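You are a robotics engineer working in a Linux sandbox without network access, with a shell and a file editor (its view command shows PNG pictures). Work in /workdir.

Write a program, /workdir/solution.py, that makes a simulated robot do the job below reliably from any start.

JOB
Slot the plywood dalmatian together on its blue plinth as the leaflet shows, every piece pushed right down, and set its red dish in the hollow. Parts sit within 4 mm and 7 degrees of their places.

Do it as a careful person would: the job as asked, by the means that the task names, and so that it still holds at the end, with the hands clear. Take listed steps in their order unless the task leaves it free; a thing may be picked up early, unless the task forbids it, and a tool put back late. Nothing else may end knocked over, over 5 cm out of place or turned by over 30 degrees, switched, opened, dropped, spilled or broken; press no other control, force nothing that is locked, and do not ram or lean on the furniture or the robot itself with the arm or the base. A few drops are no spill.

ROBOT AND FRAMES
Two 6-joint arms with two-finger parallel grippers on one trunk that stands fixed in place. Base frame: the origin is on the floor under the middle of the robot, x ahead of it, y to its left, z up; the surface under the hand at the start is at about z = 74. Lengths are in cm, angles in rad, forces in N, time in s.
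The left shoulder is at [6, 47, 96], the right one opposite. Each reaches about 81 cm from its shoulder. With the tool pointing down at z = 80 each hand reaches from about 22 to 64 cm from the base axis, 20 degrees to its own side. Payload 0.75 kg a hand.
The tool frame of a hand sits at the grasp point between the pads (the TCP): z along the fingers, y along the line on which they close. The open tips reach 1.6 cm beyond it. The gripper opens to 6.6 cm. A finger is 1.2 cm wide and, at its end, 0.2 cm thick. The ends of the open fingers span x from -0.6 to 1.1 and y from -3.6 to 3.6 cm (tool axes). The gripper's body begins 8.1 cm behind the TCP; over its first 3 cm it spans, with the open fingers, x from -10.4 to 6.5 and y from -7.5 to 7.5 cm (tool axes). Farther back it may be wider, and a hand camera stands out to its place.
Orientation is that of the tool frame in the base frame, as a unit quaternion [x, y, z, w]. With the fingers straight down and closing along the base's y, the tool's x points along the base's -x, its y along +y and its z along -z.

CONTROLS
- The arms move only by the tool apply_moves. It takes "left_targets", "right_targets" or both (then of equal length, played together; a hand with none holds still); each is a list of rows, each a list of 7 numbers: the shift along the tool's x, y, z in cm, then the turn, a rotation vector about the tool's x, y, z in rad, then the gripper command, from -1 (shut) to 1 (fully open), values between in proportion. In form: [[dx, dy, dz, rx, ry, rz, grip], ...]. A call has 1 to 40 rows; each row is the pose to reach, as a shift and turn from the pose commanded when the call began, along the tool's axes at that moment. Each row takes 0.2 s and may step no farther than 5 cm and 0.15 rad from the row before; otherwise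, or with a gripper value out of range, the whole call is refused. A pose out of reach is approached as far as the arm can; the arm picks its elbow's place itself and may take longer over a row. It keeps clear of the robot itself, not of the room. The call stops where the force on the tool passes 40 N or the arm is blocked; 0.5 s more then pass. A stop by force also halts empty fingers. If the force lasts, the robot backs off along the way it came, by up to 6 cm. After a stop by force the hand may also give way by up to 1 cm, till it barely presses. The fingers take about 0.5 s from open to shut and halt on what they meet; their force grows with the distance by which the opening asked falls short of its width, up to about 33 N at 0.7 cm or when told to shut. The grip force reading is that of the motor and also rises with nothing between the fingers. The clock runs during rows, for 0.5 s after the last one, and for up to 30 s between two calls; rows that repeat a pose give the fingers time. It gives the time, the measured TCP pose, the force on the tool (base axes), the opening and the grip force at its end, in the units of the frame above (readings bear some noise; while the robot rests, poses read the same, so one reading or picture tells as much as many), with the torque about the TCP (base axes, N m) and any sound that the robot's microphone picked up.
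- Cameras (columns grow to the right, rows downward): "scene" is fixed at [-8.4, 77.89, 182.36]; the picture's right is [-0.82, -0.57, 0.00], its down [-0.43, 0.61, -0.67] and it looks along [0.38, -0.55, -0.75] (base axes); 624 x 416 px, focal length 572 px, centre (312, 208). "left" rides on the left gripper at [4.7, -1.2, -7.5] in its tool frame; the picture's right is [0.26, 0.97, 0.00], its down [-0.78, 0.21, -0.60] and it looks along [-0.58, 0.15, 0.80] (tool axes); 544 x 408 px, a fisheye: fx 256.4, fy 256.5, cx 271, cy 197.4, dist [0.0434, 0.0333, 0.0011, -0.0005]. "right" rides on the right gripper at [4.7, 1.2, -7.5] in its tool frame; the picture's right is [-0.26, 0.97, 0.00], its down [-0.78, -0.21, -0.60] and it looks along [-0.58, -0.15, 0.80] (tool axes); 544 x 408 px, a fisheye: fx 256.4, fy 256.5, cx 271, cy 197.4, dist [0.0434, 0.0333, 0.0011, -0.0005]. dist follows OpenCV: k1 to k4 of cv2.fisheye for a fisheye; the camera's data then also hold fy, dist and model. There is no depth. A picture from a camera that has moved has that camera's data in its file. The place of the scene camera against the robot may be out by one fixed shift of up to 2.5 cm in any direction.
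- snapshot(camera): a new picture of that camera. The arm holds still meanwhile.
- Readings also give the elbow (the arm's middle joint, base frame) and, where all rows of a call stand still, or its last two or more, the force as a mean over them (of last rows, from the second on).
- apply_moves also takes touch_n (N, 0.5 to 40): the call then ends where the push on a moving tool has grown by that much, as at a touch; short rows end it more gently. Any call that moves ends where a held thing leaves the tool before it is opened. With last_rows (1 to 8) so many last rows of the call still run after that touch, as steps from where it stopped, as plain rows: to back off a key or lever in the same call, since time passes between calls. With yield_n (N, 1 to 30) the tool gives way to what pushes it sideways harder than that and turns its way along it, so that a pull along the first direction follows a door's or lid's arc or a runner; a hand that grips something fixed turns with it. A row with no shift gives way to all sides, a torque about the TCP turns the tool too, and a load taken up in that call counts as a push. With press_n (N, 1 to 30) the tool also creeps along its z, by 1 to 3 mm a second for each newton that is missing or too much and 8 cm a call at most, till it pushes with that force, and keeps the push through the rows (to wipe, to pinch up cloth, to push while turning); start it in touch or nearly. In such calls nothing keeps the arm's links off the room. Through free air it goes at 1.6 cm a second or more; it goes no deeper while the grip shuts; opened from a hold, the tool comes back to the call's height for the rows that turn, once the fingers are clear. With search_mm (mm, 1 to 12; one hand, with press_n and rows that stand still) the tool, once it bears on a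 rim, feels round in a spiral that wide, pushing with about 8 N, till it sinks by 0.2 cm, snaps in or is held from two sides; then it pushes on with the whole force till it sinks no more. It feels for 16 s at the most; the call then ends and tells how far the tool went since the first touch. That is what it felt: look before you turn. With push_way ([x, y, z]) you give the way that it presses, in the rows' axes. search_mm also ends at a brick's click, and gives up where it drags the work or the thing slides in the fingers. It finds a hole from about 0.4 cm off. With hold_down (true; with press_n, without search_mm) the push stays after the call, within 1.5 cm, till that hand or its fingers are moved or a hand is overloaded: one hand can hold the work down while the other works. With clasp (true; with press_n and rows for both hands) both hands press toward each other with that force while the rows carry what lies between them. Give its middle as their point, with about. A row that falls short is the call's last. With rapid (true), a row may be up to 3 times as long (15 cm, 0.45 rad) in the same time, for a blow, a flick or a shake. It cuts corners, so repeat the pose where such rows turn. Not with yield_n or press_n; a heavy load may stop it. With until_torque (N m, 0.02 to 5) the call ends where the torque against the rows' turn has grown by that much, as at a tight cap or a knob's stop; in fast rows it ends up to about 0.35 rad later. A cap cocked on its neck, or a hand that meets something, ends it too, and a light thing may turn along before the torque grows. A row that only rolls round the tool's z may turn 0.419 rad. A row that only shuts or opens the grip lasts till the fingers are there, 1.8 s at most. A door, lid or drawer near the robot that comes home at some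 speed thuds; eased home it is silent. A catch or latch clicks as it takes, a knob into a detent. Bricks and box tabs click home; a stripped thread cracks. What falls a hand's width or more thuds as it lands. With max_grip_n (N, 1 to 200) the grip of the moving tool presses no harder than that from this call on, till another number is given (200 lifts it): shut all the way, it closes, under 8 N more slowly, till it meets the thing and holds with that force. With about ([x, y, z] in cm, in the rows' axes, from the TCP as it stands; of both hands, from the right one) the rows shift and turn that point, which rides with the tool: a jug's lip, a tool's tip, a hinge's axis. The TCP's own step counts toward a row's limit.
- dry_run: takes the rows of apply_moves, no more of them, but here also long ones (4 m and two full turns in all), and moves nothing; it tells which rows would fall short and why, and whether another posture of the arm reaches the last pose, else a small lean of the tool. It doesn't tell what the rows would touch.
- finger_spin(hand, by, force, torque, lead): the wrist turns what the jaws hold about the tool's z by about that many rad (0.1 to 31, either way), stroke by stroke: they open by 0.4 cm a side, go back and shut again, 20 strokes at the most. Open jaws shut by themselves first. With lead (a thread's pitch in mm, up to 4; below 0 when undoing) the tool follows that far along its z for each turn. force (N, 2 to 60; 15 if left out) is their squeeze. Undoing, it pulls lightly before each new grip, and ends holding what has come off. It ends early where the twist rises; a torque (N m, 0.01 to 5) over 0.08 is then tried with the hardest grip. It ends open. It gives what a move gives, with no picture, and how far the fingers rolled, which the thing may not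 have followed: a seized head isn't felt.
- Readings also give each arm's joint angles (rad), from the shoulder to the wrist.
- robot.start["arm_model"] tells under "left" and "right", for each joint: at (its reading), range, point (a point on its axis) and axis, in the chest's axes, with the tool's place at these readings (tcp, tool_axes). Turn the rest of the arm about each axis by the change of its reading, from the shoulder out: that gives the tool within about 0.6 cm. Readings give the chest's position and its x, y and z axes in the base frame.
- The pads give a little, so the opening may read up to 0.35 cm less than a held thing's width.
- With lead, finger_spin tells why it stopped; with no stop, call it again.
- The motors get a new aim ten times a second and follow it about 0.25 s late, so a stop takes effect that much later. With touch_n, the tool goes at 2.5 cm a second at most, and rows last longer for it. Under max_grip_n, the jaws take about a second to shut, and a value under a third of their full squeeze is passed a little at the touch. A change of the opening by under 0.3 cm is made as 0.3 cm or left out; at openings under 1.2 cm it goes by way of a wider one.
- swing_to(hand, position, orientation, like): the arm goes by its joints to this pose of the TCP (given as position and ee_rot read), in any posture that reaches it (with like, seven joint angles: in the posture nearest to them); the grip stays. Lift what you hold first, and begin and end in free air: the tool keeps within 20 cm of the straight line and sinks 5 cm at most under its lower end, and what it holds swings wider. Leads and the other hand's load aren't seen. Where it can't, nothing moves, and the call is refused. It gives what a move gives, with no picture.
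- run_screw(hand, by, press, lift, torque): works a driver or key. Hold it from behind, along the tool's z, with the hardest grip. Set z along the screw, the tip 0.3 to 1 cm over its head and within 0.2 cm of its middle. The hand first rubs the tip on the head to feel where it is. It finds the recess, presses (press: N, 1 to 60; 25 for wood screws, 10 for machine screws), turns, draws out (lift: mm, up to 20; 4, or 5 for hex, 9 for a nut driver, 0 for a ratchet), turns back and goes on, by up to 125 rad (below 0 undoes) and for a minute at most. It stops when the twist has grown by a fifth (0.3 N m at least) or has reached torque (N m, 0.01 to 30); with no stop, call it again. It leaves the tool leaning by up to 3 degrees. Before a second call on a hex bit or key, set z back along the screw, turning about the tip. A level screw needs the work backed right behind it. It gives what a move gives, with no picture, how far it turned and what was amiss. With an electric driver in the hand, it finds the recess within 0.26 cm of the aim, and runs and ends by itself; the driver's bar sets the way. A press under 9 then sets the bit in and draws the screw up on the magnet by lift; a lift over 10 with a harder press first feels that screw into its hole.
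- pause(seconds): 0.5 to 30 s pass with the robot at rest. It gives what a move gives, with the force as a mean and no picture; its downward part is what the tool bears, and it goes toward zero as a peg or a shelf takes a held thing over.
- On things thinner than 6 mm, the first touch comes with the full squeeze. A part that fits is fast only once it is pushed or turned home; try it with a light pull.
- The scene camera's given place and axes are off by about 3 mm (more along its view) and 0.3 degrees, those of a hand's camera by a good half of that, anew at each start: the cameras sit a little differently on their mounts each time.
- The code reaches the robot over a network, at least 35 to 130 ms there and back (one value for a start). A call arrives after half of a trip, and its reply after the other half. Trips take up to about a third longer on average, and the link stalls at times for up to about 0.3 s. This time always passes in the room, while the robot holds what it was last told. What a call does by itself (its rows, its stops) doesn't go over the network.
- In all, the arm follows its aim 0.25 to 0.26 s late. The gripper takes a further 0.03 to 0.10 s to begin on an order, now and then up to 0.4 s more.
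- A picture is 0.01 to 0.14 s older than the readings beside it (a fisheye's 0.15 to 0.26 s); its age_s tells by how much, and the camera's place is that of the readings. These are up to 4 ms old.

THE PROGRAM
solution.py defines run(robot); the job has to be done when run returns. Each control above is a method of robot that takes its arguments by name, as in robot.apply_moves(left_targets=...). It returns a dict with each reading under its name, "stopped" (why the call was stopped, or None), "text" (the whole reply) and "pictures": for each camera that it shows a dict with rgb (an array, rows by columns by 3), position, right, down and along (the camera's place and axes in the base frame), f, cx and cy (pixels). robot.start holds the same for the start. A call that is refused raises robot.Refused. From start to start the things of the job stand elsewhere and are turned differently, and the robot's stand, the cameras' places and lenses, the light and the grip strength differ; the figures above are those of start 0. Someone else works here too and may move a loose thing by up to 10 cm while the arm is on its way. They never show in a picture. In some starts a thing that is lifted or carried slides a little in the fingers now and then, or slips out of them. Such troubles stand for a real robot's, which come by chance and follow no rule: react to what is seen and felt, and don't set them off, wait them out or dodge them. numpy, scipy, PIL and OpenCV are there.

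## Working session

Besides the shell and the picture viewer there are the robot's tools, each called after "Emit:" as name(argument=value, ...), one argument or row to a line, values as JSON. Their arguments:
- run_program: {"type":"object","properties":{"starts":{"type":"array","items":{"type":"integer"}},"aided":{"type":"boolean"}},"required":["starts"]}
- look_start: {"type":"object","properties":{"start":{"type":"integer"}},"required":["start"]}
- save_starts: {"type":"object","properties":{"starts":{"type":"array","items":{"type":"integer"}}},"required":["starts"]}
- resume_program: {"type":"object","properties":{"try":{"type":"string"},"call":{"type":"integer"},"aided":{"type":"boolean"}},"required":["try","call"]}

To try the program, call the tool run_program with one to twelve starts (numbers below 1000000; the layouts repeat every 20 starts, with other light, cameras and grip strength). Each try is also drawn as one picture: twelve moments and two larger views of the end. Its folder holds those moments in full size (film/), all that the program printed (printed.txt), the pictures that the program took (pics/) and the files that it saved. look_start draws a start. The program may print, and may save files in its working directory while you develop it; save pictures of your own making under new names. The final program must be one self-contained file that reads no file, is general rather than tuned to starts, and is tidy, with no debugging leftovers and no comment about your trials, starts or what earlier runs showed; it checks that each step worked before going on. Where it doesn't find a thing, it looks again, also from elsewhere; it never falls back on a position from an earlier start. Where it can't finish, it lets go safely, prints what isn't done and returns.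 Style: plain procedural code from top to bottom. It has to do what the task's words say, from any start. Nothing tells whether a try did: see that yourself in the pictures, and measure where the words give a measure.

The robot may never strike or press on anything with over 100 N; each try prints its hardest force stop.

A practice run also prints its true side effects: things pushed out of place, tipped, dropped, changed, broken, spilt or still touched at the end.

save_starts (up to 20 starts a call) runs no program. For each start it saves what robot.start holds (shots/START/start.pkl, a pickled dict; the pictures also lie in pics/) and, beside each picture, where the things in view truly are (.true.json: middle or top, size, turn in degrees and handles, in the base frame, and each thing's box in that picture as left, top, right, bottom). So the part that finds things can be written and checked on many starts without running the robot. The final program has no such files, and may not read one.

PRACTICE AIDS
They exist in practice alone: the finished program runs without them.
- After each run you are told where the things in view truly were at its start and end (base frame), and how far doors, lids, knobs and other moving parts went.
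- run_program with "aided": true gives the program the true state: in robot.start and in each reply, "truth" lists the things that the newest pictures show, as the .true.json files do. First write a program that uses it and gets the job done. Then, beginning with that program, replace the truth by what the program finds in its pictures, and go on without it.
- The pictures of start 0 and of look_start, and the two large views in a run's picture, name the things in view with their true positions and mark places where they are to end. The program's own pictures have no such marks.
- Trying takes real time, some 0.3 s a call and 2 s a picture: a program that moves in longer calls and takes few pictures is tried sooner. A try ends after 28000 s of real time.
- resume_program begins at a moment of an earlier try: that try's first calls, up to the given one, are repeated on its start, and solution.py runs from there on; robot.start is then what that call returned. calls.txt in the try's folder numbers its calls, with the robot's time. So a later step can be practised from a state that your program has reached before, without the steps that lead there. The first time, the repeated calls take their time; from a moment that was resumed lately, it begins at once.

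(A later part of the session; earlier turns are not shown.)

View /tmp/x.png

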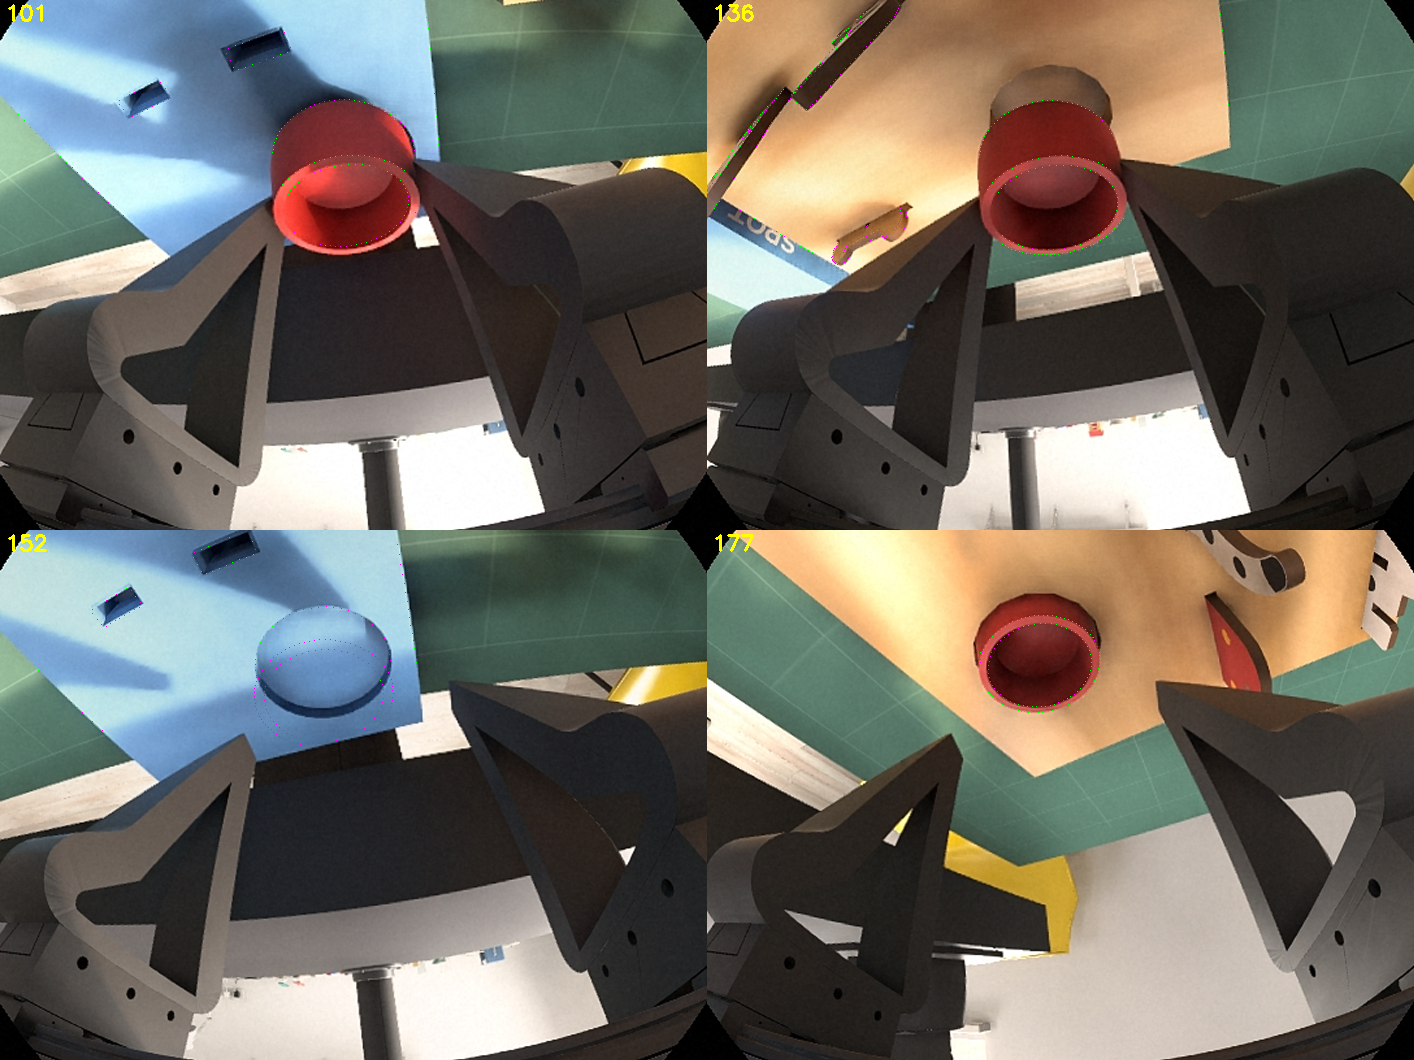

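```bash
cd /workdir; wc -l dev/p*.py; cat dev/p0_head.py dev/p1_vision.py
```

```text
    11 dev/p0_head.py
   356 dev/p1_vision.py
    76 dev/p2_arm.py
   177 dev/p3_parts.py
   112 dev/p4_motion.py
   277 dev/p5_world.py
   246 dev/p6_plan.py
   215 dev/p7_push.py
   618 dev/p8_build.py
    17 dev/pushes.py
  2105 total
import cv2
import numpy as np
from scipy import ndimage, sparse
from scipy.spatial.transform import Rotation as Rot

TABLE_Z = 74.0
EDGE_NOISE = 1.2
BLOOM = 0.45
HANDS = ('left', 'right')
ARMS, WORLD, PIECES, PLAN = {}, {}, {}, {}

# ---------------------------------------------------------------- geometry

def turn(axis, degrees):
    return Rot.from_euler(axis, degrees, degrees=True).as_matrix()


def pose(position=(0, 0, 0), rotation=np.eye(3)):
    T = np.eye(4)
    T[:3, :3], T[:3, 3] = rotation, position
    return T


def inv(T):
    return pose(-T[:3, :3].T @ T[:3, 3], T[:3, :3].T)


def apply(T, points):
    return np.asarray(points, float) @ T[:3, :3].T + T[:3, 3]


def nudge(d):
    """The pose of a shift d[:3] and a rotation vector d[3:]."""
    return pose(d[:3], Rot.from_rotvec(d[3:]).as_matrix())


def gap(A, B):
    """Shift and rotation vector from pose A to pose B, in A's axes."""
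    D = inv(A) @ B
    return np.r_[D[:3, 3], Rot.from_matrix(D[:3, :3]).as_rotvec()]


def unit(v):
    return v / np.maximum(np.linalg.norm(v, axis=-1, keepdims=True), 1e-9)


def spread(cm, degrees):
    return np.r_[np.ones(3) * cm, np.radians(np.ones(3) * degrees)]


# ---------------------------------------------------------------- shapes

COLOURS = {
    'unknown': (90, 90, 90), 'mat': (68, 112, 95), 'blue': (90, 145, 215), 'blue side': (42, 85, 135),
    'blue slot': (30, 50, 85), 'hollow': (70, 115, 175), 'wood': (190, 145, 92), 'wood side': (125, 85, 45),
    'wood slot': (60, 42, 28), 'white': (145, 141, 134), 'cut': (88, 65, 50), 'spot': (38, 36, 36),
    'red': (130, 34, 30), 'stud': (150, 105, 35), 'black': (38, 34, 34), 'tan': (120, 92, 50),
    'dish rim': (175, 52, 48), 'dish': (110, 18, 16)}
LABEL = {name: k for k, name in enumerate(COLOURS)}
TONE_AXES = np.array([(1, 1, 1), (1, 0, -1), (1, -2, 1)]).T / np.sqrt([3, 2, 6]) * (0.75, 1.5, 1.5)
SHARPNESS = (0.75, 0.45, 0.45)


def tone(rgb):
    """Brightness and two hues on a log scale. Brightness, which shadows change, counts less."""
    return (np.log(rgb + 25.0) @ TONE_AXES).astype(np.float32)


LOG_COLOURS = tone(np.array(list(COLOURS.values())))


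def circle(u, v, radius, n=20):
    a = np.arange(n) * 2 * np.pi / n
    return np.c_[u + radius * np.cos(a), v + radius * np.sin(a)]


def rectangle(u, v, width, height):
    return np.array([(-1, -1), (1, -1), (1, 1), (-1, 1)]) * (width / 2, height / 2) + (u, v)


def along_outline(outline, step):
    """Points spaced along a closed outline, with its direction at each."""
    points, ways = [], []
    for a, b in zip(outline, np.roll(outline, -1, 0)):
        n = max(1, round(np.linalg.norm(b - a) / step))
        points += [a + (b - a) * (k + 0.5) / n for k in range(n)]
        ways += [unit(b - a)] * n
    return np.array(points), np.array(ways)


def make_shape(outline, thick, face, side, marks=(), step=0.15, faces=2):
    """A slab: an outline in (u, v), thick along w, with coloured marks. A symmetric one looks alike from behind."""
    outline = np.array(outline, float)
    low, high = outline.min(0), outline.max(0)
    flip = -1 if np.allclose(np.sort(outline[:, 0]), np.sort(-outline[:, 0])) else 1
    cell = 0.02
    chart = np.zeros(np.ceil((high - low)[::-1] / cell).astype(int) + 2, np.uint8)
    points, ways = [], []
    for line, label, pitch in [(outline, face, step)] + [(m, name, min(step, 0.2)) for m, name in marks]:
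        inside = chart > 0
        cv2.fillPoly(chart, [np.round((line - low) / cell * 8).astype(np.int32)], LABEL[label], shift=3)
        if line is not outline:
            chart[~inside] = 0
        p, t = along_outline(line, pitch)
        for w, sense in [(thick / 2, 1), (-thick / 2, flip)][:faces]:
            points.append(np.c_[p * (sense, 1), np.full(len(p), w)])
            ways.append(np.c_[t * (sense, 1), np.zeros(len(p))])
    return {'outline': outline, 'low': np.r_[low, -thick / 2], 'high': np.r_[high, thick / 2], 'cell': cell,
            'chart': chart, 'flip': flip, 'side': LABEL[side], 'points': np.concatenate(points),
            'ways': np.concatenate(ways)}


def cast(origin, rays, bodies):
    """Distance, colour label and body number of what each ray meets first."""
    far = np.minimum((TABLE_Z - origin[2]) / np.minimum(rays[:, 2], -1e-6), 500)
    x = origin[0] + far * rays[:, 0]
    label = LABEL['mat'] * ((far < 500) & (x > WORLD['front'] + 0.7) & (x < WORLD['back']))
    owner = np.full(len(rays), -1)
    slabs = [(number, slab, T @ pose((0, 0, w))) for number, (shape, T) in enumerate(bodies)
             for slab, w in [(shape, 0)] + shape.get('feet', [])]
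    for number, shape, T in slabs:
        o, d = apply(inv(T), origin), rays @ T[:3, :3]
        d = np.where(np.abs(d) < 1e-9, 1e-9, d)
        a, b = (shape['low'] - o) / d, (shape['high'] - o) / d
        first, last = np.minimum(a, b), np.maximum(a, b)
        k = np.nonzero((first.max(1) < last.min(1)) & (last.min(1) > 0) & (first.max(1) < far))[0]
        if not len(k):
            continue
        d, t0, t1 = d[k], first[k, 2], last[k, 2]
        on_face = (o[:2] + t0[:, None] * d[:, :2]) * (shape['flip'] if o[2] < 0 else 1, 1)
        cell = np.round((on_face - shape['low'][:2]) / shape['cell'])
        within = (cell >= 0).all(1) & (cell < shape['chart'].shape[::-1]).all(1) & (t0 > 0)
        cell = np.where(within[:, None], cell, 0).astype(int)
        met = np.where(within, shape['chart'][cell[:, 1], cell[:, 0]], 0)
        t = np.where(met > 0, t0, np.inf)
        m = np.nonzero(met == 0)[0]
        if len(m):
            start = shape['outline'] - o[:2]
            edge = np.roll(start, -1, 0) - start
            cross = d[m, :1] * edge[:, 1] - d[m, 1:2] * edge[:, 0] + 1e-12
            s = (start[:, 0] * edge[:, 1] - start[:, 1] * edge[:, 0]) / cross
            f = (start[:, 0] * d[m, 1:2] - start[:, 1] * d[m, :1]) / cross
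            good = (f >= 0) & (f <= 1) & (s > np.maximum(t0[m, None], 0)) & (s < t1[m, None])
            t[m], met[m] = np.where(good, s, np.inf).min(1), shape['side']
        nearer = t < far[k]
        k = k[nearer]
        far[k], label[k], owner[k] = t[nearer], met[nearer], number
    return far, label, owner


# ---------------------------------------------------------------- cameras

def fisheye(lens, angle):
    """How far from the picture's centre, in focal lengths, a ray at this angle lands."""
    return angle * np.polyval(np.r_[lens['dist'][::-1], 1], np.minimum(angle * angle, 2.5))


def to_pixels(lens, X):
    """Pixels of points given in the camera's axes."""
    r = np.maximum(np.hypot(X[..., 0], X[..., 1]), 1e-9)
    t = np.arctan2(r, X[..., 2])
    scale = fisheye(lens, t) / r
    return np.stack([lens['cx'] + lens['f'] * scale * X[..., 0], lens['cy'] + lens['fy'] * scale * X[..., 1]], -1)


def to_rays(lens, pixels):
    """Unit rays in the camera's axes through these pixels."""
    q = (pixels - (lens['cx'], lens['cy'])) / (lens['f'], lens['fy'])
    r = np.maximum(np.linalg.norm(q, axis=-1), 1e-9)
    angles = np.linspace(0, 1.5, 600)
    t = np.interp(r, fisheye(lens, angles), angles)
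    return np.concatenate([q * (np.sin(t) / r)[..., None], np.cos(t)[..., None]], -1)


def camera_pose(picture):
    axes = np.array([picture['right'], picture['down'], picture['along']], float).T
    return pose(picture['position'], Rot.from_matrix(axes).as_matrix())


FINGER_HULLS = [
    np.array([(0.85, 0, 1.7), (0.85, 0.2, 1.7), (0.05, 0, 1.7), (0.05, 0.2, 1.7), (2.1, 0.2, -3.5), (2.1, 2.0, -3.5),
              (-2.7, 0.4, -5.5), (-2.7, 2.5, -5.5)]),
    np.array([(x, y, z) for x, z in [(2.6, -5.7), (2.75, -4.7), (2.2, -3.75), (1.2, -3.4), (-2.7, -5.5), (-2.7, -8)]
              for y in (0.2, 2.7)] + [(1.6, 0.2, -8), (1.6, 3.6, -8)])]


def free_pixels(picture, mount, opening):
    """Where the picture shows the room: not its rim, nor the hand's own fingers."""
    v, u = np.indices(picture['rgb'].shape[:2])
    free = (np.hypot(u - picture['cx'], v - picture['cy']) < 288) & (v > 3) & (v < 376) & (u > 3) & (u < u.max() - 3)
    fingers = np.zeros(free.shape, np.uint8)
    for side in (-1, 1):
        for hull in FINGER_HULLS:
            P = apply(inv(mount), hull * (1, side, 1) + (0, side * opening / 2, 0))
            P = ((P[:, None] + P[None]) / 2).reshape(-1, 3)
            cv2.fillConvexPoly(fingers, cv2.convexHull(to_pixels(picture, P).astype(np.int32)), 1)
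    return free & (cv2.dilate(fingers, np.ones((11, 11), np.uint8)) == 0)


# ---------------------------------------------------------------- fitting shapes to a picture

def read_at(image, pixels):
    p = pixels.astype(np.float32)
    return cv2.remap(image, p[..., 0], p[..., 1], cv2.INTER_LINEAR, borderMode=cv2.BORDER_REPLICATE)


def edge_points(shape, T, eye):
    """A body's edge points, in its own axes and in the room, and their directions. Some depend on the eye's place."""
    u, v = (shape['outline'] - apply(inv(T), eye)[:2]).T
    facing = u * np.roll(v, -1) > v * np.roll(u, -1)
    across = [(*corner, w * shape['high'][2]) for corner in shape['outline'][facing != np.roll(facing, 1)]
              for w in (-0.6, -0.2, 0.2, 0.6)]
    points = np.r_[shape['points'], np.reshape(across, (-1, 3))]
    return points, apply(T, points), np.r_[shape['ways'], np.tile((0, 0, 1), (len(across), 1))] @ T[:3, :3].T


def seen_edges(view, camera, bodies, wanted):
    """The edge points of the wanted bodies that the camera should see, with the step in colour across each."""
    lens, back = view['picture'], inv(camera)
    parts = [edge_points(*bodies[k], camera[:3, 3]) for k in wanted]
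    local, world, way = (np.concatenate(column) for column in zip(*parts))
    owner = np.repeat(wanted, [len(part[0]) for part in parts])
    pixel = to_pixels(lens, apply(back, world))
    tangent = (to_pixels(lens, apply(back, world + 0.01 * way)) - pixel) * 100
    at = np.clip(np.round(pixel).astype(int), 0, np.array(view['free'].shape[::-1]) - 1)
    k = np.nonzero(view['free'][at[:, 1], at[:, 0]])[0]
    sight = world[k] - camera[:3, 3]
    k = k[cast(camera[:3, 3], unit(sight), bodies)[0] > np.linalg.norm(sight, axis=1) - 0.06]
    heading = (np.arctan2(tangent[k, 1], tangent[k, 0]) // 0.8).astype(int) + 4
    k = k[np.unique(((at[k, 0] // 2) * 1000 + at[k, 1] // 2) * 10 + heading, return_index=True)[1]]
    normal = unit(tangent[k])[:, ::-1] * (1, -1)
    across = pixel[k, None] + normal[:, None] * np.array([-1.3, 1.3, -2.8, 2.8])[:, None]
    rays = to_rays(lens, across.reshape(-1, 2)) @ camera[:3, :3].T
    label = cast(camera[:3, 3], rays, bodies)[1].reshape(-1, 4)
    sides = LOG_COLOURS[label[:, :2]]
    step = (sides[:, 1] - sides[:, 0]) * SHARPNESS
    size = np.linalg.norm(step, axis=1)
    scatter = np.array([0.33, 0.085, 0.05]) ** 2 + (0.4 * step) ** 2 + (np.abs(sides).max(1) * (0, 0.13, 0.13)) ** 2
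    worth = np.minimum(size / 0.45, 1) ** 2 * 0.4 ** (label[:, :2] != label[:, 2:]).sum(1)
    edges = {'local': local[k], 'owner': owner[k], 'normal': normal, 'step': step, 'scatter': scatter, 'worth': worth}
    return {key: values[(size > 0.17) & (label > 0).all(1)] for key, values in edges.items()}


def edge_motion(view, camera, bodies, edges, loose):
    """Pixels of the edge points, and how they move as the camera and each loose body are nudged."""
    X = np.zeros((len(edges['owner']), 3))
    J = np.zeros((len(X), 3, 6 + 6 * len(loose)))
    for k in np.unique(edges['owner']):
        m = edges['owner'] == k
        X[m] = apply(inv(camera) @ bodies[k][1], edges['local'][m])
    for column, (frame, members) in enumerate([(view['pivot'], None)] + loose):
        m = np.ones(len(X), bool) if members is None else np.isin(edges['owner'], members)
        F = frame if members is None else inv(camera) @ frame
        block = np.zeros((m.sum(), 3, 6))
        block[:, :, :3] = F[:3, :3]
        block[:, :, 3:] = np.cross(F[:3, :3].T[None], (X[m] - F[:3, 3])[:, None]).transpose(0, 2, 1)
        J[m, :, 6 * column:6 * column + 6] = -block if members is None else block
    pixel = to_pixels(view['picture'], X)
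    D = np.stack([(to_pixels(view['picture'], X + 1e-3 * e) - pixel) * 1e3 for e in np.eye(3)], -1)
    return pixel, D @ J


def muted(step):
    """A step in colour with its brightness capped, as a face in the light may be far brighter than usual."""
    return np.concatenate([0.8 * np.tanh(step[..., :1] / 0.8), step[..., 1:]], -1)


def match_edges(view, pixel, edges, reach):
    """How far along its normal each edge point finds its edge in the picture, and how clear that edge is."""
    s = np.arange(-np.ceil(reach) - 2, np.ceil(reach) + 2.1, 0.5)
    normal = edges['normal']
    line = pixel[:, None] + normal[:, None] * s[:, None]
    side = normal[:, None, ::-1] * (0.8, -0.8)
    profile = (read_at(view['log'], line + side) + read_at(view['log'], line - side)) / 2
    change = profile[:, 4:] - profile[:, :-4]
    s = s[2:-2]
    unlike = ((muted(change) - muted(edges['step'][:, None])) ** 2 / edges['scatter'][:, None]).sum(2)
    size = np.linalg.norm(change, axis=2)
    clear = np.clip(size / 0.12 - 0.4, 0, 1) * np.minimum(3 * np.exp(-unlike / 2), 1)
    clear *= read_at(view['free'].astype(np.float32), line[:, 2:-2]) > 0.5
    peak = (size[:, 1:-1] >= size[:, :-2]) & (size[:, 1:-1] > size[:, 2:])
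    score = peak * (clear * np.tanh(size / 0.3) * np.exp(-0.5 * (s / (0.8 * reach)) ** 2))[:, 1:-1]
    k, n = score.argmax(1) + 1, np.arange(len(pixel))
    a, b, c = size[n, k - 1], size[n, k], size[n, k + 1]
    shift = s[k] + 0.25 * np.clip((a - c) / np.minimum(a - 2 * b + c, -1e-6), -1, 1)
    shift += BLOOM * change[n, k, 0] * np.abs(change[n, k, 0])
    return shift, clear[n, k] * (score.max(1) > 0)


def coarse_search(view, pixel, motion, edges, sigma):
    """The nudge within about sigma that lays the edge points best on edges of the picture."""
    rng = np.random.default_rng(0)
    k = rng.permutation(len(pixel))[:350]
    pixel, motion = pixel[k], motion[k]
    template = (edges['normal'][k, :, None] * unit(edges['step'][k])[:, None]).reshape(-1, 6).astype(np.float32)
    size = np.linalg.norm(edges['step'][k], axis=1)
    mean, root = np.zeros(len(sigma)), np.diag(sigma)
    rows, columns = view['free'].shape
    for _ in range(9):
        wobble = np.sqrt(np.mean(np.sum((motion @ root) ** 2, axis=(1, 2))))
        if wobble < 1.2:
            break
        blur = float(np.clip(wobble / 5, 1.0, 5.0))
        soft = cv2.GaussianBlur(view['log'], (0, 0), blur)
        slope = np.concatenate([np.gradient(soft, axis=1), np.gradient(soft, axis=0)], 2) * (2.5 * blur + 1)
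        slope *= view['free'][..., None]
        tries = mean + rng.standard_normal((1200, len(sigma))) @ root.T
        at = np.round(pixel + np.einsum('nij,kj->kni', motion, tries)).astype(int)
        found = slope[np.clip(at[..., 1], 0, rows - 1), np.clip(at[..., 0], 0, columns - 1)]
        score = np.tanh(np.einsum('knc,nc->kn', found, template) / (1.1 * size)).mean(1)
        score -= 0.002 * ((tries / sigma) ** 2).sum(1)
        best = tries[np.argsort(-score)[:30]]
        mean = best[:10].mean(0)
        root = np.linalg.cholesky(0.8 * np.cov(best.T) + 0.15 * root @ root.T)
    return mean


def fit(view, camera, camera_sigma, bodies, wanted, loose=(), search=True):
    """Moves the camera and the loose groups of bodies until the wanted bodies' edges lie on the picture's.

    bodies: (shape, pose) pairs. loose: (frame, body numbers, sigma) for each group that may be off as one.
    Gives the camera, the bodies, each body's count of edge points and of those found, and the remaining doubt.
    """
    sigma = np.concatenate([camera_sigma] + [group[2] for group in loose]) + 1e-6
    x = np.zeros(len(sigma))

    def placed():
        moved, frames = list(bodies), []
        for n, (frame, members, _) in reversed(list(enumerate(loose))):
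            shift = frame @ nudge(x[6 * n + 6:6 * n + 12]) @ inv(frame)
            frames = [(shift @ f if set(m) <= set(members) else f, m) for f, m in frames]
            frames.insert(0, (shift @ frame, members))
            for k in members:
                moved[k] = (moved[k][0], shift @ moved[k][1])
        return camera @ view['pivot'] @ nudge(x[:6]) @ inv(view['pivot']), moved, frames

    result = {'camera': camera, 'bodies': list(bodies), 'doubt': np.diag(sigma ** 2), 'hits': np.zeros(len(bodies)),
              'count': np.zeros(len(bodies))}
    for stage, reach in enumerate([0] * search + [6, 4, 3, 2.5, 2, 2, 1.5, 1.5]):
        now, moved, frames = placed()
        if stage in (0, 1, 3, 6):
            edges = seen_edges(view, now, moved, wanted)
        if len(edges['owner']) < 12:
            return result
        pixel, motion = edge_motion(view, now, moved, edges, frames)
        if reach == 0:
            x += coarse_search(view, pixel, motion, edges, sigma)
            continue
        shift, clear = match_edges(view, pixel, edges, reach)
        A = np.einsum('ni,nij->nj', edges['normal'], motion)
        step = np.zeros(len(x))
        for _ in range(4):
            weight = clear / (1 + ((shift - A @ step) / (0.25 * reach)) ** 2) ** 2 / EDGE_NOISE ** 2
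            H = A.T @ (A * weight[:, None]) + np.diag(sigma ** -2)
            step = np.linalg.solve(H, A.T @ (weight * shift) - x / sigma ** 2)
        x += step
    now, moved, _ = placed()
    hit = (clear > 0.3) & (np.abs(shift - A @ step) < 1.1)
    count = np.bincount(edges['owner'], edges['worth'], len(bodies))
    result.update(pixel=pixel, hit=hit)  # DEBUG
    return dict(result, camera=now, bodies=moved, count=count, doubt=np.linalg.inv(H),
                hits=np.bincount(edges['owner'], hit * edges['worth'], len(bodies)))


def make_view(picture, mount, opening):
    smooth = cv2.GaussianBlur(picture['rgb'].astype(np.float32), (0, 0), 0.5)
    return {'picture': picture, 'log': tone(smooth), 'free': free_pixels(picture, mount, opening), 'pivot': inv(mount)}
```

```bash
cd /workdir; cat dev/p2_arm.py dev/p3_parts.py dev/p4_motion.py
```

```text
# ---------------------------------------------------------------- arm kinematics

SHOULDER = {'left': np.array([6.0, 47.0, 96.0]), 'right': np.array([6.0, -47.0, 96.0])}
SENSE = {'left': -1.0, 'right': 1.0}
UPPER_ARM = np.array([5.95, 0.0, 30.0])
UPPER_LENGTH = np.linalg.norm(UPPER_ARM)
FOREARM = 30.0
HAND = 19.98
GREATEST_LEAN = 1.37
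DOWN = np.diag([-1.0, 1.0, -1.0])
HAND_BALLS = np.array([(4.8, 0, -8, 1.2)] + [(x, side * y, z, radius) for side in (1, -1) for x, y, z, radius in [
    (0, 3.9, -1.7, 1.3), (0, 3.4, -4.7, 2.7), (0, 4.2, -8.5, 3.3), (-7.9, 2.6, -10.2, 2.2)]])


def chain(hand, q):
    """The tool's pose at these six joint angles, with each joint's point and axis."""
    R, p = np.eye(3), SHOULDER[hand]
    points, axes = [], []
    for angle, axis, link in zip(q, 'zyyzyz', [0, UPPER_ARM, (0, 0, FOREARM), 0, 0, (0, 0, HAND)]):
        way = np.array([0.0, 1.0, 0.0]) if axis == 'y' else np.array([0.0, 0.0, SENSE[hand]])
        points.append(p)
        axes.append(R @ way)
        R = R @ Rot.from_rotvec(way * angle).as_matrix()
        p = p + R @ (np.zeros(3) + link)
    return pose(p, R), np.array(points), np.array(axes)


def wrist_of(hand, T):
    """The wrist's place from the shoulder, for one pose of the tool or many."""
    return T[..., :3, 3] - HAND * T[..., :3, 2] - SHOULDER[hand]


def spare_stretch(hand, T):
    """How much farther the wrist could go, with the upper arm leaning no more than it may."""
    x, y, z = np.moveaxis(wrist_of(hand, T), -1, 0)
    out = np.hypot(x, y)
    lean = np.minimum(np.arctan2(out, z), GREATEST_LEAN)
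    return FOREARM - np.hypot(out - UPPER_LENGTH * np.sin(lean), z - UPPER_LENGTH * np.cos(lean))


def off_body(T):
    """The hand's distance from the robot's platform and from the feet of its arms."""
    x, y, z = np.moveaxis(T[..., :3, :] @ np.c_[HAND_BALLS[:, :3], np.ones(len(HAND_BALLS))].T, -2, 0)
    platform = np.maximum(x - 17.8, 0) ** 2 + np.maximum(z - 82.6, 0) ** 2
    feet = np.maximum(np.hypot(x - 6, np.abs(y) - 47) - 9.5, 0) ** 2 + np.maximum(z - 104, 0) ** 2
    return (np.sqrt(np.minimum(platform, feet)) - HAND_BALLS[:, 3]).min(-1)


def spare_room(hand, T):
    return np.minimum(spare_stretch(hand, T), 4 * (off_body(T) - 1.2))


def joints_for(hand, T):
    """Joint angles with the elbow up; a pose too far off gives those of the straight arm."""
    x, y, z = np.moveaxis(wrist_of(hand, T), -1, 0)
    offset = np.arctan2(UPPER_ARM[0], UPPER_ARM[2])
    cosine = (x * x + y * y + z * z - UPPER_LENGTH ** 2 - FOREARM ** 2) / (2 * UPPER_LENGTH * FOREARM)
    bend, swing = np.arccos(np.clip(cosine, -1, 1)), np.arctan2(y, x)
    lift = np.arctan2(np.hypot(x, y), z) - np.arctan2(FOREARM * np.sin(bend), UPPER_LENGTH + FOREARM * np.cos(bend))
    a, b, c = np.moveaxis(T[..., :3, :3], (-2, -1), (0, 1))
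    a, b = np.cos(swing) * a + np.sin(swing) * b, np.cos(swing) * b - np.sin(swing) * a
    a, c = np.cos(lift + bend) * a - np.sin(lift + bend) * c, np.cos(lift + bend) * c + np.sin(lift + bend) * a
    s = SENSE[hand]
    return np.stack([s * swing, lift - offset, bend + offset, s * np.arctan2(b[2], a[2]),
                     np.arccos(np.clip(c[2], -1, 1)), s * np.arctan2(c[1], -c[0])], -1)


def leaning(position, bearing, tilt):
    """A tool pose that points down, with the camera toward the bearing and the wrist tilted that way (degrees)."""
    return pose(position, turn('z', bearing - 180) @ turn('y', -tilt) @ DOWN)


def bearing_of(way):
    return np.degrees(np.arctan2(way[1], way[0]))


# ---------------------------------------------------------------- the kit

def pairs(text):
    return [tuple(float(x) for x in pair.split(',')) for pair in text.split()]


def mirrored(text):
    """A symmetric outline from its right half."""
    half = pairs(text)
    return half + [(-u, v) for u, v in reversed(half) if u > 0]


def slot(u, mouth, floor):
    """A chamfered slot in an outline that runs anticlockwise."""
    s = np.sign(floor - mouth)
    return [(u - 0.36 * s, mouth), (u - 0.215 * s, mouth + 0.28 * s), (u - 0.215 * s, floor),
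            (u + 0.215 * s, floor), (u + 0.215 * s, mouth + 0.28 * s), (u + 0.36 * s, mouth)]


def spots(text, colour='spot'):
    """Ellipses, each given by its middle, its two radii and the angle of the first."""
    return [(circle(0, 0, 1) * (a, b) @ turn('z', angle)[:2, :2].T + (u, v), colour)
            for u, v, a, b, angle in pairs(text)]


def plywood(outline, face='white', marks=()):
    return make_shape(outline, 0.4, face, 'cut', marks)


def dish_shape():
    """A round slab with the rim drawn on it, over a slightly wider foot."""
    top = make_shape(circle(0, 0, 2.15, 32), 2.4, 'dish rim', 'dish', [(circle(0, 0, 1.85, 32), 'dish')], faces=1)
    foot = make_shape(circle(0, 0, 2.28, 32), 0.8, 'dish', 'dish', faces=1)
    return dict(top, feet=[(foot, -0.8)], points=np.r_[top['points'], foot['points'] - (0, 0, 1.6)],
                ways=np.r_[top['ways'], foot['ways']])


SHAPES = {
    'front legs': plywood(mirrored(
        '.95,6.75 1.12,6.65 1.2,6.45 1.2,2.25 .96,1.97 .9,1.83 .9,1.15 1.25,1.15 1.25,.31 1.45,0 2.44,0 2.65,.31 '
        '2.65,1.15 3,1.15 3,1.75 2.86,2.04 2.6,2.28 2.6,7.5 2.7,8 2.7,9.62 2.64,10 2.37,10.5 1.96,10.81 1.41,10.95 '
        '.36,10.95 .215,10.67 .215,9.15'),
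        marks=spots('1.9,3.57,.28,.34,166 -1.89,5.15,.33,.39,12 1.69,7.75,.33,.39,122 -1.5,9.13,.42,.49,105')),
    'hind legs': plywood(mirrored(
        '.41,6.75 .61,6.56 .77,5.94 1.06,5.38 1.34,5.09 1.7,4.78 1.7,2.3 1.4,2.01 1.3,1.85 1.3,1.15 1.7,1.15 1.7,.31 '
        '1.9,0 2.9,0 3.1,.31 3.1,1.15 3.5,1.15 3.5,1.74 3.42,1.97 3.28,2.11 2.9,2.3 2.9,5.63 3.06,6.07 3.22,6.73 '
        '3.29,7.57 3.23,8.38 3.02,9.14 2.71,9.73 2.21,10.19 2.09,10.47 1.95,10.66 1.66,10.87 1.31,10.95 .36,10.95 '
        '.215,10.67 .215,9.15'),
        marks=spots('-2.29,3.75,.29,.34,101 2,6.75,.42,.49,9 -2,8.13,.5,.59,170 1.4,9.54,.33,.39,51')),
    'backbone': plywood(
        pairs('-11,6.4 -10.62,2.37 -9.45,0') + slot(-6, 0, 2) + slot(7.2, 0, 2) + pairs('10.8,0 10.98,2.85 10.78,3')
        + slot(9.4, 3, 1.6) + pairs('7.87,3 7.6,3.9 7.4,4')
        + [p for u in (5, 2.8, 0.6, -1.6, -3.8) for p in slot(u, 4, 2)] + pairs('-5.8,4 -6.54,6.2 -6.7,6.4')
        + slot(-8.4, 6.4, 5),
        marks=spots('-.54,1,.41,.49,63 3.86,1,.41,.49,175 8.35,1.22,.33,.38,129 -4.92,1.2,.41,.49,131 '
                    '-9.21,2,.5,.59,42 1.66,2.6,.33,.39,29 -2.73,2.8,.33,.39,99 6.06,2.82,.33,.39,138 '
                    '-7.42,4.4,.41,.49,97')),
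    'large rib': plywood(mirrored(
        '.215,3 .215,.28 .36,0 1.19,0 1.63,.07 2.05,.24 2.35,.46 2.69,.9 2.86,1.35 2.9,1.66 2.9,4.2 2.86,4.63 '
        '2.68,5.14 2.4,5.49 2.05,5.77 1.61,5.95 1.21,6'),
        marks=spots('-1.49,1.61,.33,.39,106 1.8,2.41,.5,.59,144 -.2,4,.25,.29,45 -1.7,4.2,.55,.64,58 1.2,5,.38,.44,7')),
    'small rib': plywood(mirrored(
        '.215,1.8 .215,.28 .36,0 1.2,.02 1.56,.15 1.74,.29 1.99,.62 2.1,1 2.1,3.3 2.04,3.68 1.81,4.06 1.46,4.31 '
        '1.15,4.4'),
        marks=spots('-1.2,1.41,.37,.44,175 1.09,3.01,.46,.54,164 -.8,3.6,.25,.29,89')),
    'collar': plywood(mirrored(
        '.215,1.2 .215,.28 .36,0 1.2,0 1.78,.17 2,.4 2.17,.72 2.3,1.2 2.3,3.93 2.15,4.49 1.98,4.75 1.71,4.96 1.3,5.1 '
        '.36,5.1 .215,4.82 .215,3.9'), 'red', spots('1.4,2.58,.3,.3,0 -1.4,2.58,.3,.3,0', 'stud')),
    'rump': plywood(mirrored(
        '.215,1.8 .215,.28 .36,0 1.72,0 2.19,.16 2.46,.42 2.59,.74 2.59,2.47 2.47,2.94 1.56,5.08 1.34,5.33 1.07,5.46 '
        '.73,5.5 .36,5.5 .215,5.22 .215,4.4'),
        marks=spots('1.59,1.02,.29,.34,99 -1.4,2.01,.5,.59,128 1.19,3.21,.33,.39,6')),
    'tail': plywood(
        pairs('-1.55,.15 -1.43,0') + slot(-0.47, 0, 1.25)
        + pairs('.95,0 1.09,.1 1.09,2 1.33,2.73 1.48,3.27 1.55,3.98 1.54,4.44 1.39,5.19 1.17,5.69 .77,6.38 .45,6.6 '
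                '.24,6.59 .06,6.48 .02,6.27 .33,5.73 .52,5.25 .59,4.68 .5,3.98 .39,3.6 .15,3.1 -.31,2.5 -.63,2.2 '
                '-.93,2.01 -1.49,1.96 -1.55,1.78'),
        marks=spots('.63,3,.34,.4,73 1.04,4.58,.26,.3,166 .45,6.15,.42,.42,0')),
    'head': plywood(
        pairs('-3.83,4.43 -3.9,4.06 -3.89,3.27 -3.77,2.92 -3.51,2.66 -3.28,2.56 -2.9,2.53 -.95,2.53 -.62,2.32 -.49,2 '
              '-.49,0') + slot(1.92, 0, 1.4)
        + pairs('3.52,0 3.52,3.11 3.59,3.41 3.79,3.77 3.9,4.48 3.78,5.11 3.42,5.74 2.88,6.21 2.18,6.52')
        + slot(1.53, 6.58, 5) + pairs('.5,6.51 -.2,6.2 -.66,5.83 -1.12,5.14 -1.31,4.94 -1.51,4.85')
        + slot(-2.27, 4.84, 4.34) + pairs('-3.21,4.84 -3.46,4.78 -3.69,4.62'),
        marks=spots('1.01,1.64,.42,.5,20 -.88,3.34,.21,.25,120 2.92,3.63,.42,.5,97 -3.6,4.26,.45,.5,153 .03,5.03,.32,.32,0')),
    'bone': plywood(mirrored(
        '.215,1.4 .215,1 .36,.75 1.6,.75 1.65,.3 1.9,.06 2.25,0 2.6,.1 2.9,.4 3,.78 2.9,1.15 2.7,1.45 2.9,1.75 3,2.12 '
        '2.9,2.5 2.6,2.8 2.25,2.9 1.9,2.84 1.65,2.6 1.6,2.15'), 'tan'),
    'ears': plywood(mirrored(
        '.215,1.95 .215,1.07 .36,.8 1.26,.8 1.4,.67 1.68,.26 2,.02 2.6,0 2.79,.11 3,.43 3.13,.87 3.19,1.43 3.13,2.11 '
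        '2.98,2.77 2.65,3.49 2.35,3.85 2.06,4.06 1.7,4.1 1.43,4.04 1.14,4.1'), 'black'),
    'dish': dish_shape(),
    'plinth': make_shape(
        rectangle(0, 0, 30, 13), 2.8, 'blue', 'blue side',
        [(rectangle(u, side * v, 0.68, 1.68), 'blue slot') for u, v in ((-6.4, 1.95), (6.8, 2.4)) for side in (1, -1)]
        + [(circle(-11.17, -3.29, 2.35, 32), 'hollow')], 0.3),
    'rack': make_shape(rectangle(0, 0, 24, 21), 2.4, 'wood', 'wood side', step=0.3)}

UPRIGHT = turn('x', 90)

# Each rack's pieces, with their places (u, v) on it.
RACKS = {
    'left rack': {'hind legs': (-7.2, 8.25), 'front legs': (1.0, 8.25), 'rump': (8.2, 8.25),
                  'large rib a': (-7.15, 0.75), 'small rib a': (0.85, 0.75), 'large rib b': (8.1, 0.75),
                  'ears': (-7.2, -6.75), 'large rib c': (1.05, -6.75), 'small rib b': (8.2, -6.75)},
    'right rack': {'backbone': (0.0, 8.25), 'head': (-6.2, 0.75), 'tail': (2.2, 0.75), 'collar': (8.45, 0.75),
                   'bone': (-6.25, -6.75), 'dish': (5.0, -5.8)}}


def kind_of(name):
    return name[:-2] if 'rib' in name else name.split()[-1] if 'rack' in name else name


def racked(rack, name):
    """A piece's pose on its rack."""
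    u, v = RACKS[rack][name]
    return pose((u, v, 1.2)) if name == 'dish' else pose((u, v, 0), UPRIGHT)


# The leaflet's steps. For each piece: its place (u, z) on the plinth and the pieces that it slots into.
STEPS = {
    'dish': (-11.17, 2.0, ()),
    'front legs': (-6.4, 0.25, ()),
    'hind legs': (6.8, 0.25, ()),
    'backbone': (-0.4, 7.4, ('front legs', 'hind legs')),
    'large rib a': (-4.2, 6.4, ('backbone',)),
    'large rib b': (-2.0, 6.4, ('backbone',)),
    'large rib c': (0.2, 6.4, ('backbone',)),
    'small rib a': (2.4, 7.6, ('backbone',)),
    'small rib b': (4.6, 7.6, ('backbone',)),
    'collar': (-8.8, 11.2, ('backbone',)),
    'rump': (9.0, 7.2, ('backbone',)),
    'tail': (9.47, 10.35, ('rump',)),
    'head': (-10.72, 13.7, ('collar',)),
    'bone': (-12.99, 16.64, ('head',)),
    'ears': (-9.19, 16.75, ('head',))}

# For each kind of piece: the points (u, v) that have to meet their slots, and the heights above its place at
# which it can catch on a rim: first where the two slots' mouths meet, then where a mouth meets a slot's floor.
JOINTS = {
    'dish': ([(2, 0), (0, 2), (-2, 0), (0, -2)], [0.6]), 'front legs': ([(-1.95, 0), (1.95, 0)], [1.15]),
    'hind legs': ([(-2.4, 0), (2.4, 0)], [1.15]), 'backbone': ([(-6, 2), (7.2, 2)], [3.8, 2.0]),
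    'large rib': ([(0, 3)], [5.0, 3.0, 2.0]), 'small rib': ([(0, 1.8)], [3.8, 2.0]),
    'collar': ([(0, 1.2)], [2.6, 1.4]), 'rump': ([(0, 1.8)], [3.2, 1.8]), 'tail': ([(-0.47, 1.25)], [2.35, 1.25]),
    'head': ([(1.92, 1.4)], [2.6, 1.4]), 'bone': ([(0, 1.4)], [1.15, 0.65]), 'ears': ([(0, 1.95)], [2.73, 1.58])}
LENGTHWISE = ('backbone', 'tail', 'head')
HOLLOW_V = -3.29

# Where the fingertips go on each kind of piece: (u, v, the way along u that the wrist leans).
GRIPS = {
    'front legs': [(0.3, 7.8, 1)], 'hind legs': [(0.3, 7.8, 1)], 'large rib': [(1.45, 4.05, 1)],
    'small rib': [(1.35, 2.6, 1)], 'collar': [(1.1, 2.7, 1)], 'rump': [(1.0, 3.1, 1)], 'ears': [(1.5, 2.1, 1)],
    'bone': [(2.0, 1.75, 1)], 'head': [(1.5, 3.7, -1), (2.1, 3.7, 1)], 'tail': [(1.2, 3.3, -1), (0.5, 3.3, 1)],
    'backbone': [(0.2, 1.9, -1), (-2.0, 1.9, -1), (-6.9, 4.0, -1), (-1.2, 1.9, 1), (3.2, 1.9, 1), (5.5, 1.9, 1)]}
FINGERTIP = np.array([0.45, 0.0, 1.65])


def seated(name, way=1):
    """A piece's pose on the plinth; a piece that stands across the dog may face either way."""
    u, z = STEPS[name][:2]
    if name == 'dish':
        return pose((u, HOLLOW_V, z), turn('z', way))
    return pose((u, 0, z), UPRIGHT if name in LENGTHWISE else turn('z', 90 * way) @ UPRIGHT)


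def joint_points(name):
    return np.array([(u, v, 0) for u, v in JOINTS[kind_of(name)][0]])


def joint_frame(name):
    return pose(joint_points(name).mean(0))


def hand_for(name):
    return 'left' if name in RACKS['left rack'] else 'right'


# ---------------------------------------------------------------- moving the soft arms

FULL_OPENING = 6.6
FRICTION_LAG = np.array([5, 12, 5, 3, 3, 5]) * 1e-3
LEAST_MOVE = np.array([1.5, 2, 2, 3, 3, 3]) * 1e-3
JOINT_NOISE = np.array([2, 2.5, 5, 3, 4, 3]) * 1e-3
STIFFNESS = np.array([63, 200, 200, 40, 70, 20]) * 100


def note_readings(reply):
    for hand in HANDS:
        arm = ARMS[hand]
        arm['read'] = pose(reply[hand + '_position'], Rot.from_quat(reply[hand + '_ee_rot']).as_matrix())
        arm['q'] = joints_for(hand, arm['read'])
        arm['opening'], arm['force'] = reply[hand + '_gripper_width'], reply[hand + '_force']


def start_arms(start):
    """Each joint rests off its command by a sag, and by a lag against the way it moved: 'trail' learns both."""
    for hand in HANDS:
        ARMS[hand] = {'grip': FULL_OPENING, 'trail': np.c_[np.zeros(6), FRICTION_LAG], 'residue': np.eye(4),
                      'trail doubt': np.tile(np.diag([8e-3, 2e-3]) ** 2, (6, 1, 1)), 'way': np.zeros(6),
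                      'midplane': 0.0}
    note_readings(start)
    for arm in ARMS.values():
        arm['command'] = arm['q'].copy()


def learn_trail(arm, moved, travel):
    arm['trail doubt'] += np.diag([1.2e-2, 2e-3]) ** 2 * min(travel, 0.5) + np.diag([8e-4, 2e-4]) ** 2
    for j in np.nonzero(moved)[0]:
        h, P = np.array([1, -arm['way'][j]]), arm['trail doubt'][j]
        gain = P @ h / (h @ P @ h + JOINT_NOISE[j] ** 2)
        arm['trail'][j] += gain * (arm['q'][j] - arm['command'][j] - h @ arm['trail'][j])
        P -= np.outer(gain, h @ P)
    arm['trail'][:, 1] = np.clip(arm['trail'][:, 1], 0.6 * FRICTION_LAG, 1.7 * FRICTION_LAG)


def forget_command(arm):
    """After a move that the robot ended in its own way, the command lies somewhere near the readings."""
    arm['command'], arm['trail'][:, 0] = arm['q'].copy(), 0
    arm['trail doubt'][:, 0, 0] += 12e-3 ** 2


def send(robot, hand, commands, **options):
    """Plays these joint commands, split into rows that are short enough. Tells whether they ran to their end."""
    arm = ARMS[hand]
    rows = [arm['command']]
    for q in commands:
        d = gap(chain(hand, rows[-1])[0], chain(hand, q)[0])
        n = int(max(np.linalg.norm(d[:3]) / 4, np.linalg.norm(d[3:]) / 0.12)) + 1
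        rows += list(np.linspace(rows[-1], q, n + 1)[1:])
    grip = float(np.clip(2 * arm['grip'] / FULL_OPENING - 1, -1, 1))
    for first in range(1, len(rows), 40):
        base = chain(hand, arm['command'])[0]
        targets = [gap(base, chain(hand, q)[0]).tolist() + [grip] for q in rows[first:first + 40]]
        reply = robot.apply_moves(**{hand + '_targets': targets}, **options)
        note_readings(reply)
        arm['command'] = rows[first:first + 40][-1]
        if reply['stopped'] or 'as far as' in reply['text']:
            forget_command(arm)
            return False
    return True


def follow(robot, hand, path, free=True, **options):
    """Moves the joints through these readings, leading each joint by its sag and lag."""
    arm = ARMS[hand]
    sag, lag = arm['trail'].T
    begin = last = arm['q']
    commands, slid = [arm['command']], np.zeros(6)
    for q in path:
        moves = np.abs(q - last) > LEAST_MOVE
        way = np.where(moves, np.sign(q - last), arm['way'])
        lead = np.where(moves, way * lag - sag, commands[-1] - last)
        if (way != arm['way']).any():
            commands.append(np.where(way != arm['way'], last + lead, commands[-1]))
        slid = np.where(way == arm['way'], slid, 0) + moves * np.abs(q - last)
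        last, arm['way'] = np.where(moves, q, last), way
        commands.append(np.where(moves, q + lead, commands[-1]))
    arrived = send(robot, hand, commands[1:] + commands[-1:], **options)
    if arrived and free:
        slid = np.minimum(slid, np.abs(arm['q'] - begin) + 0.02 * (len(path) > 1))
        learn_trail(arm, slid > 3e-3, np.abs(arm['q'] - begin)[:3].sum())
    return arrived


def shove(robot, hand, path):
    """Moves the joints through these readings against a load, adding what level force the fingertips need."""
    arm, force = ARMS[hand], np.zeros(2)
    sag, lag = arm['trail'].T
    for q in path + path[-1:] * 2:
        T, points, axes = chain(hand, q)
        lever = np.cross(axes, apply(T, FINGERTIP) - points)[:, :2]
        give = lever / STIFFNESS[:, None]
        arm['way'] = np.where(np.abs(q - arm['q']) > LEAST_MOVE, np.sign(q - arm['q']), arm['way'])
        command = q + arm['way'] * lag - sag + give @ force
        if not send(robot, hand, list(np.linspace(arm['command'], command, 4)[1:]) + [command]):
            return
        miss = apply(T, FINGERTIP) - apply(arm['read'], FINGERTIP)
        force += 0.8 * np.linalg.solve(lever.T @ give + 0.06 * np.eye(2), miss[:2])
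        DEBUG('   shove', miss, force, FORCE(hand))
        stuck = max(np.linalg.norm(force), np.linalg.norm(arm['force'])) > 24 or abs(miss[2]) > 1.1
        if stuck or (q is path[-1] and np.linalg.norm(miss[:2]) < 0.3):
            return


def set_grip(robot, hand, opening, **options):
    ARMS[hand]['grip'] = opening
    send(robot, hand, [ARMS[hand]['command']], **options)
```

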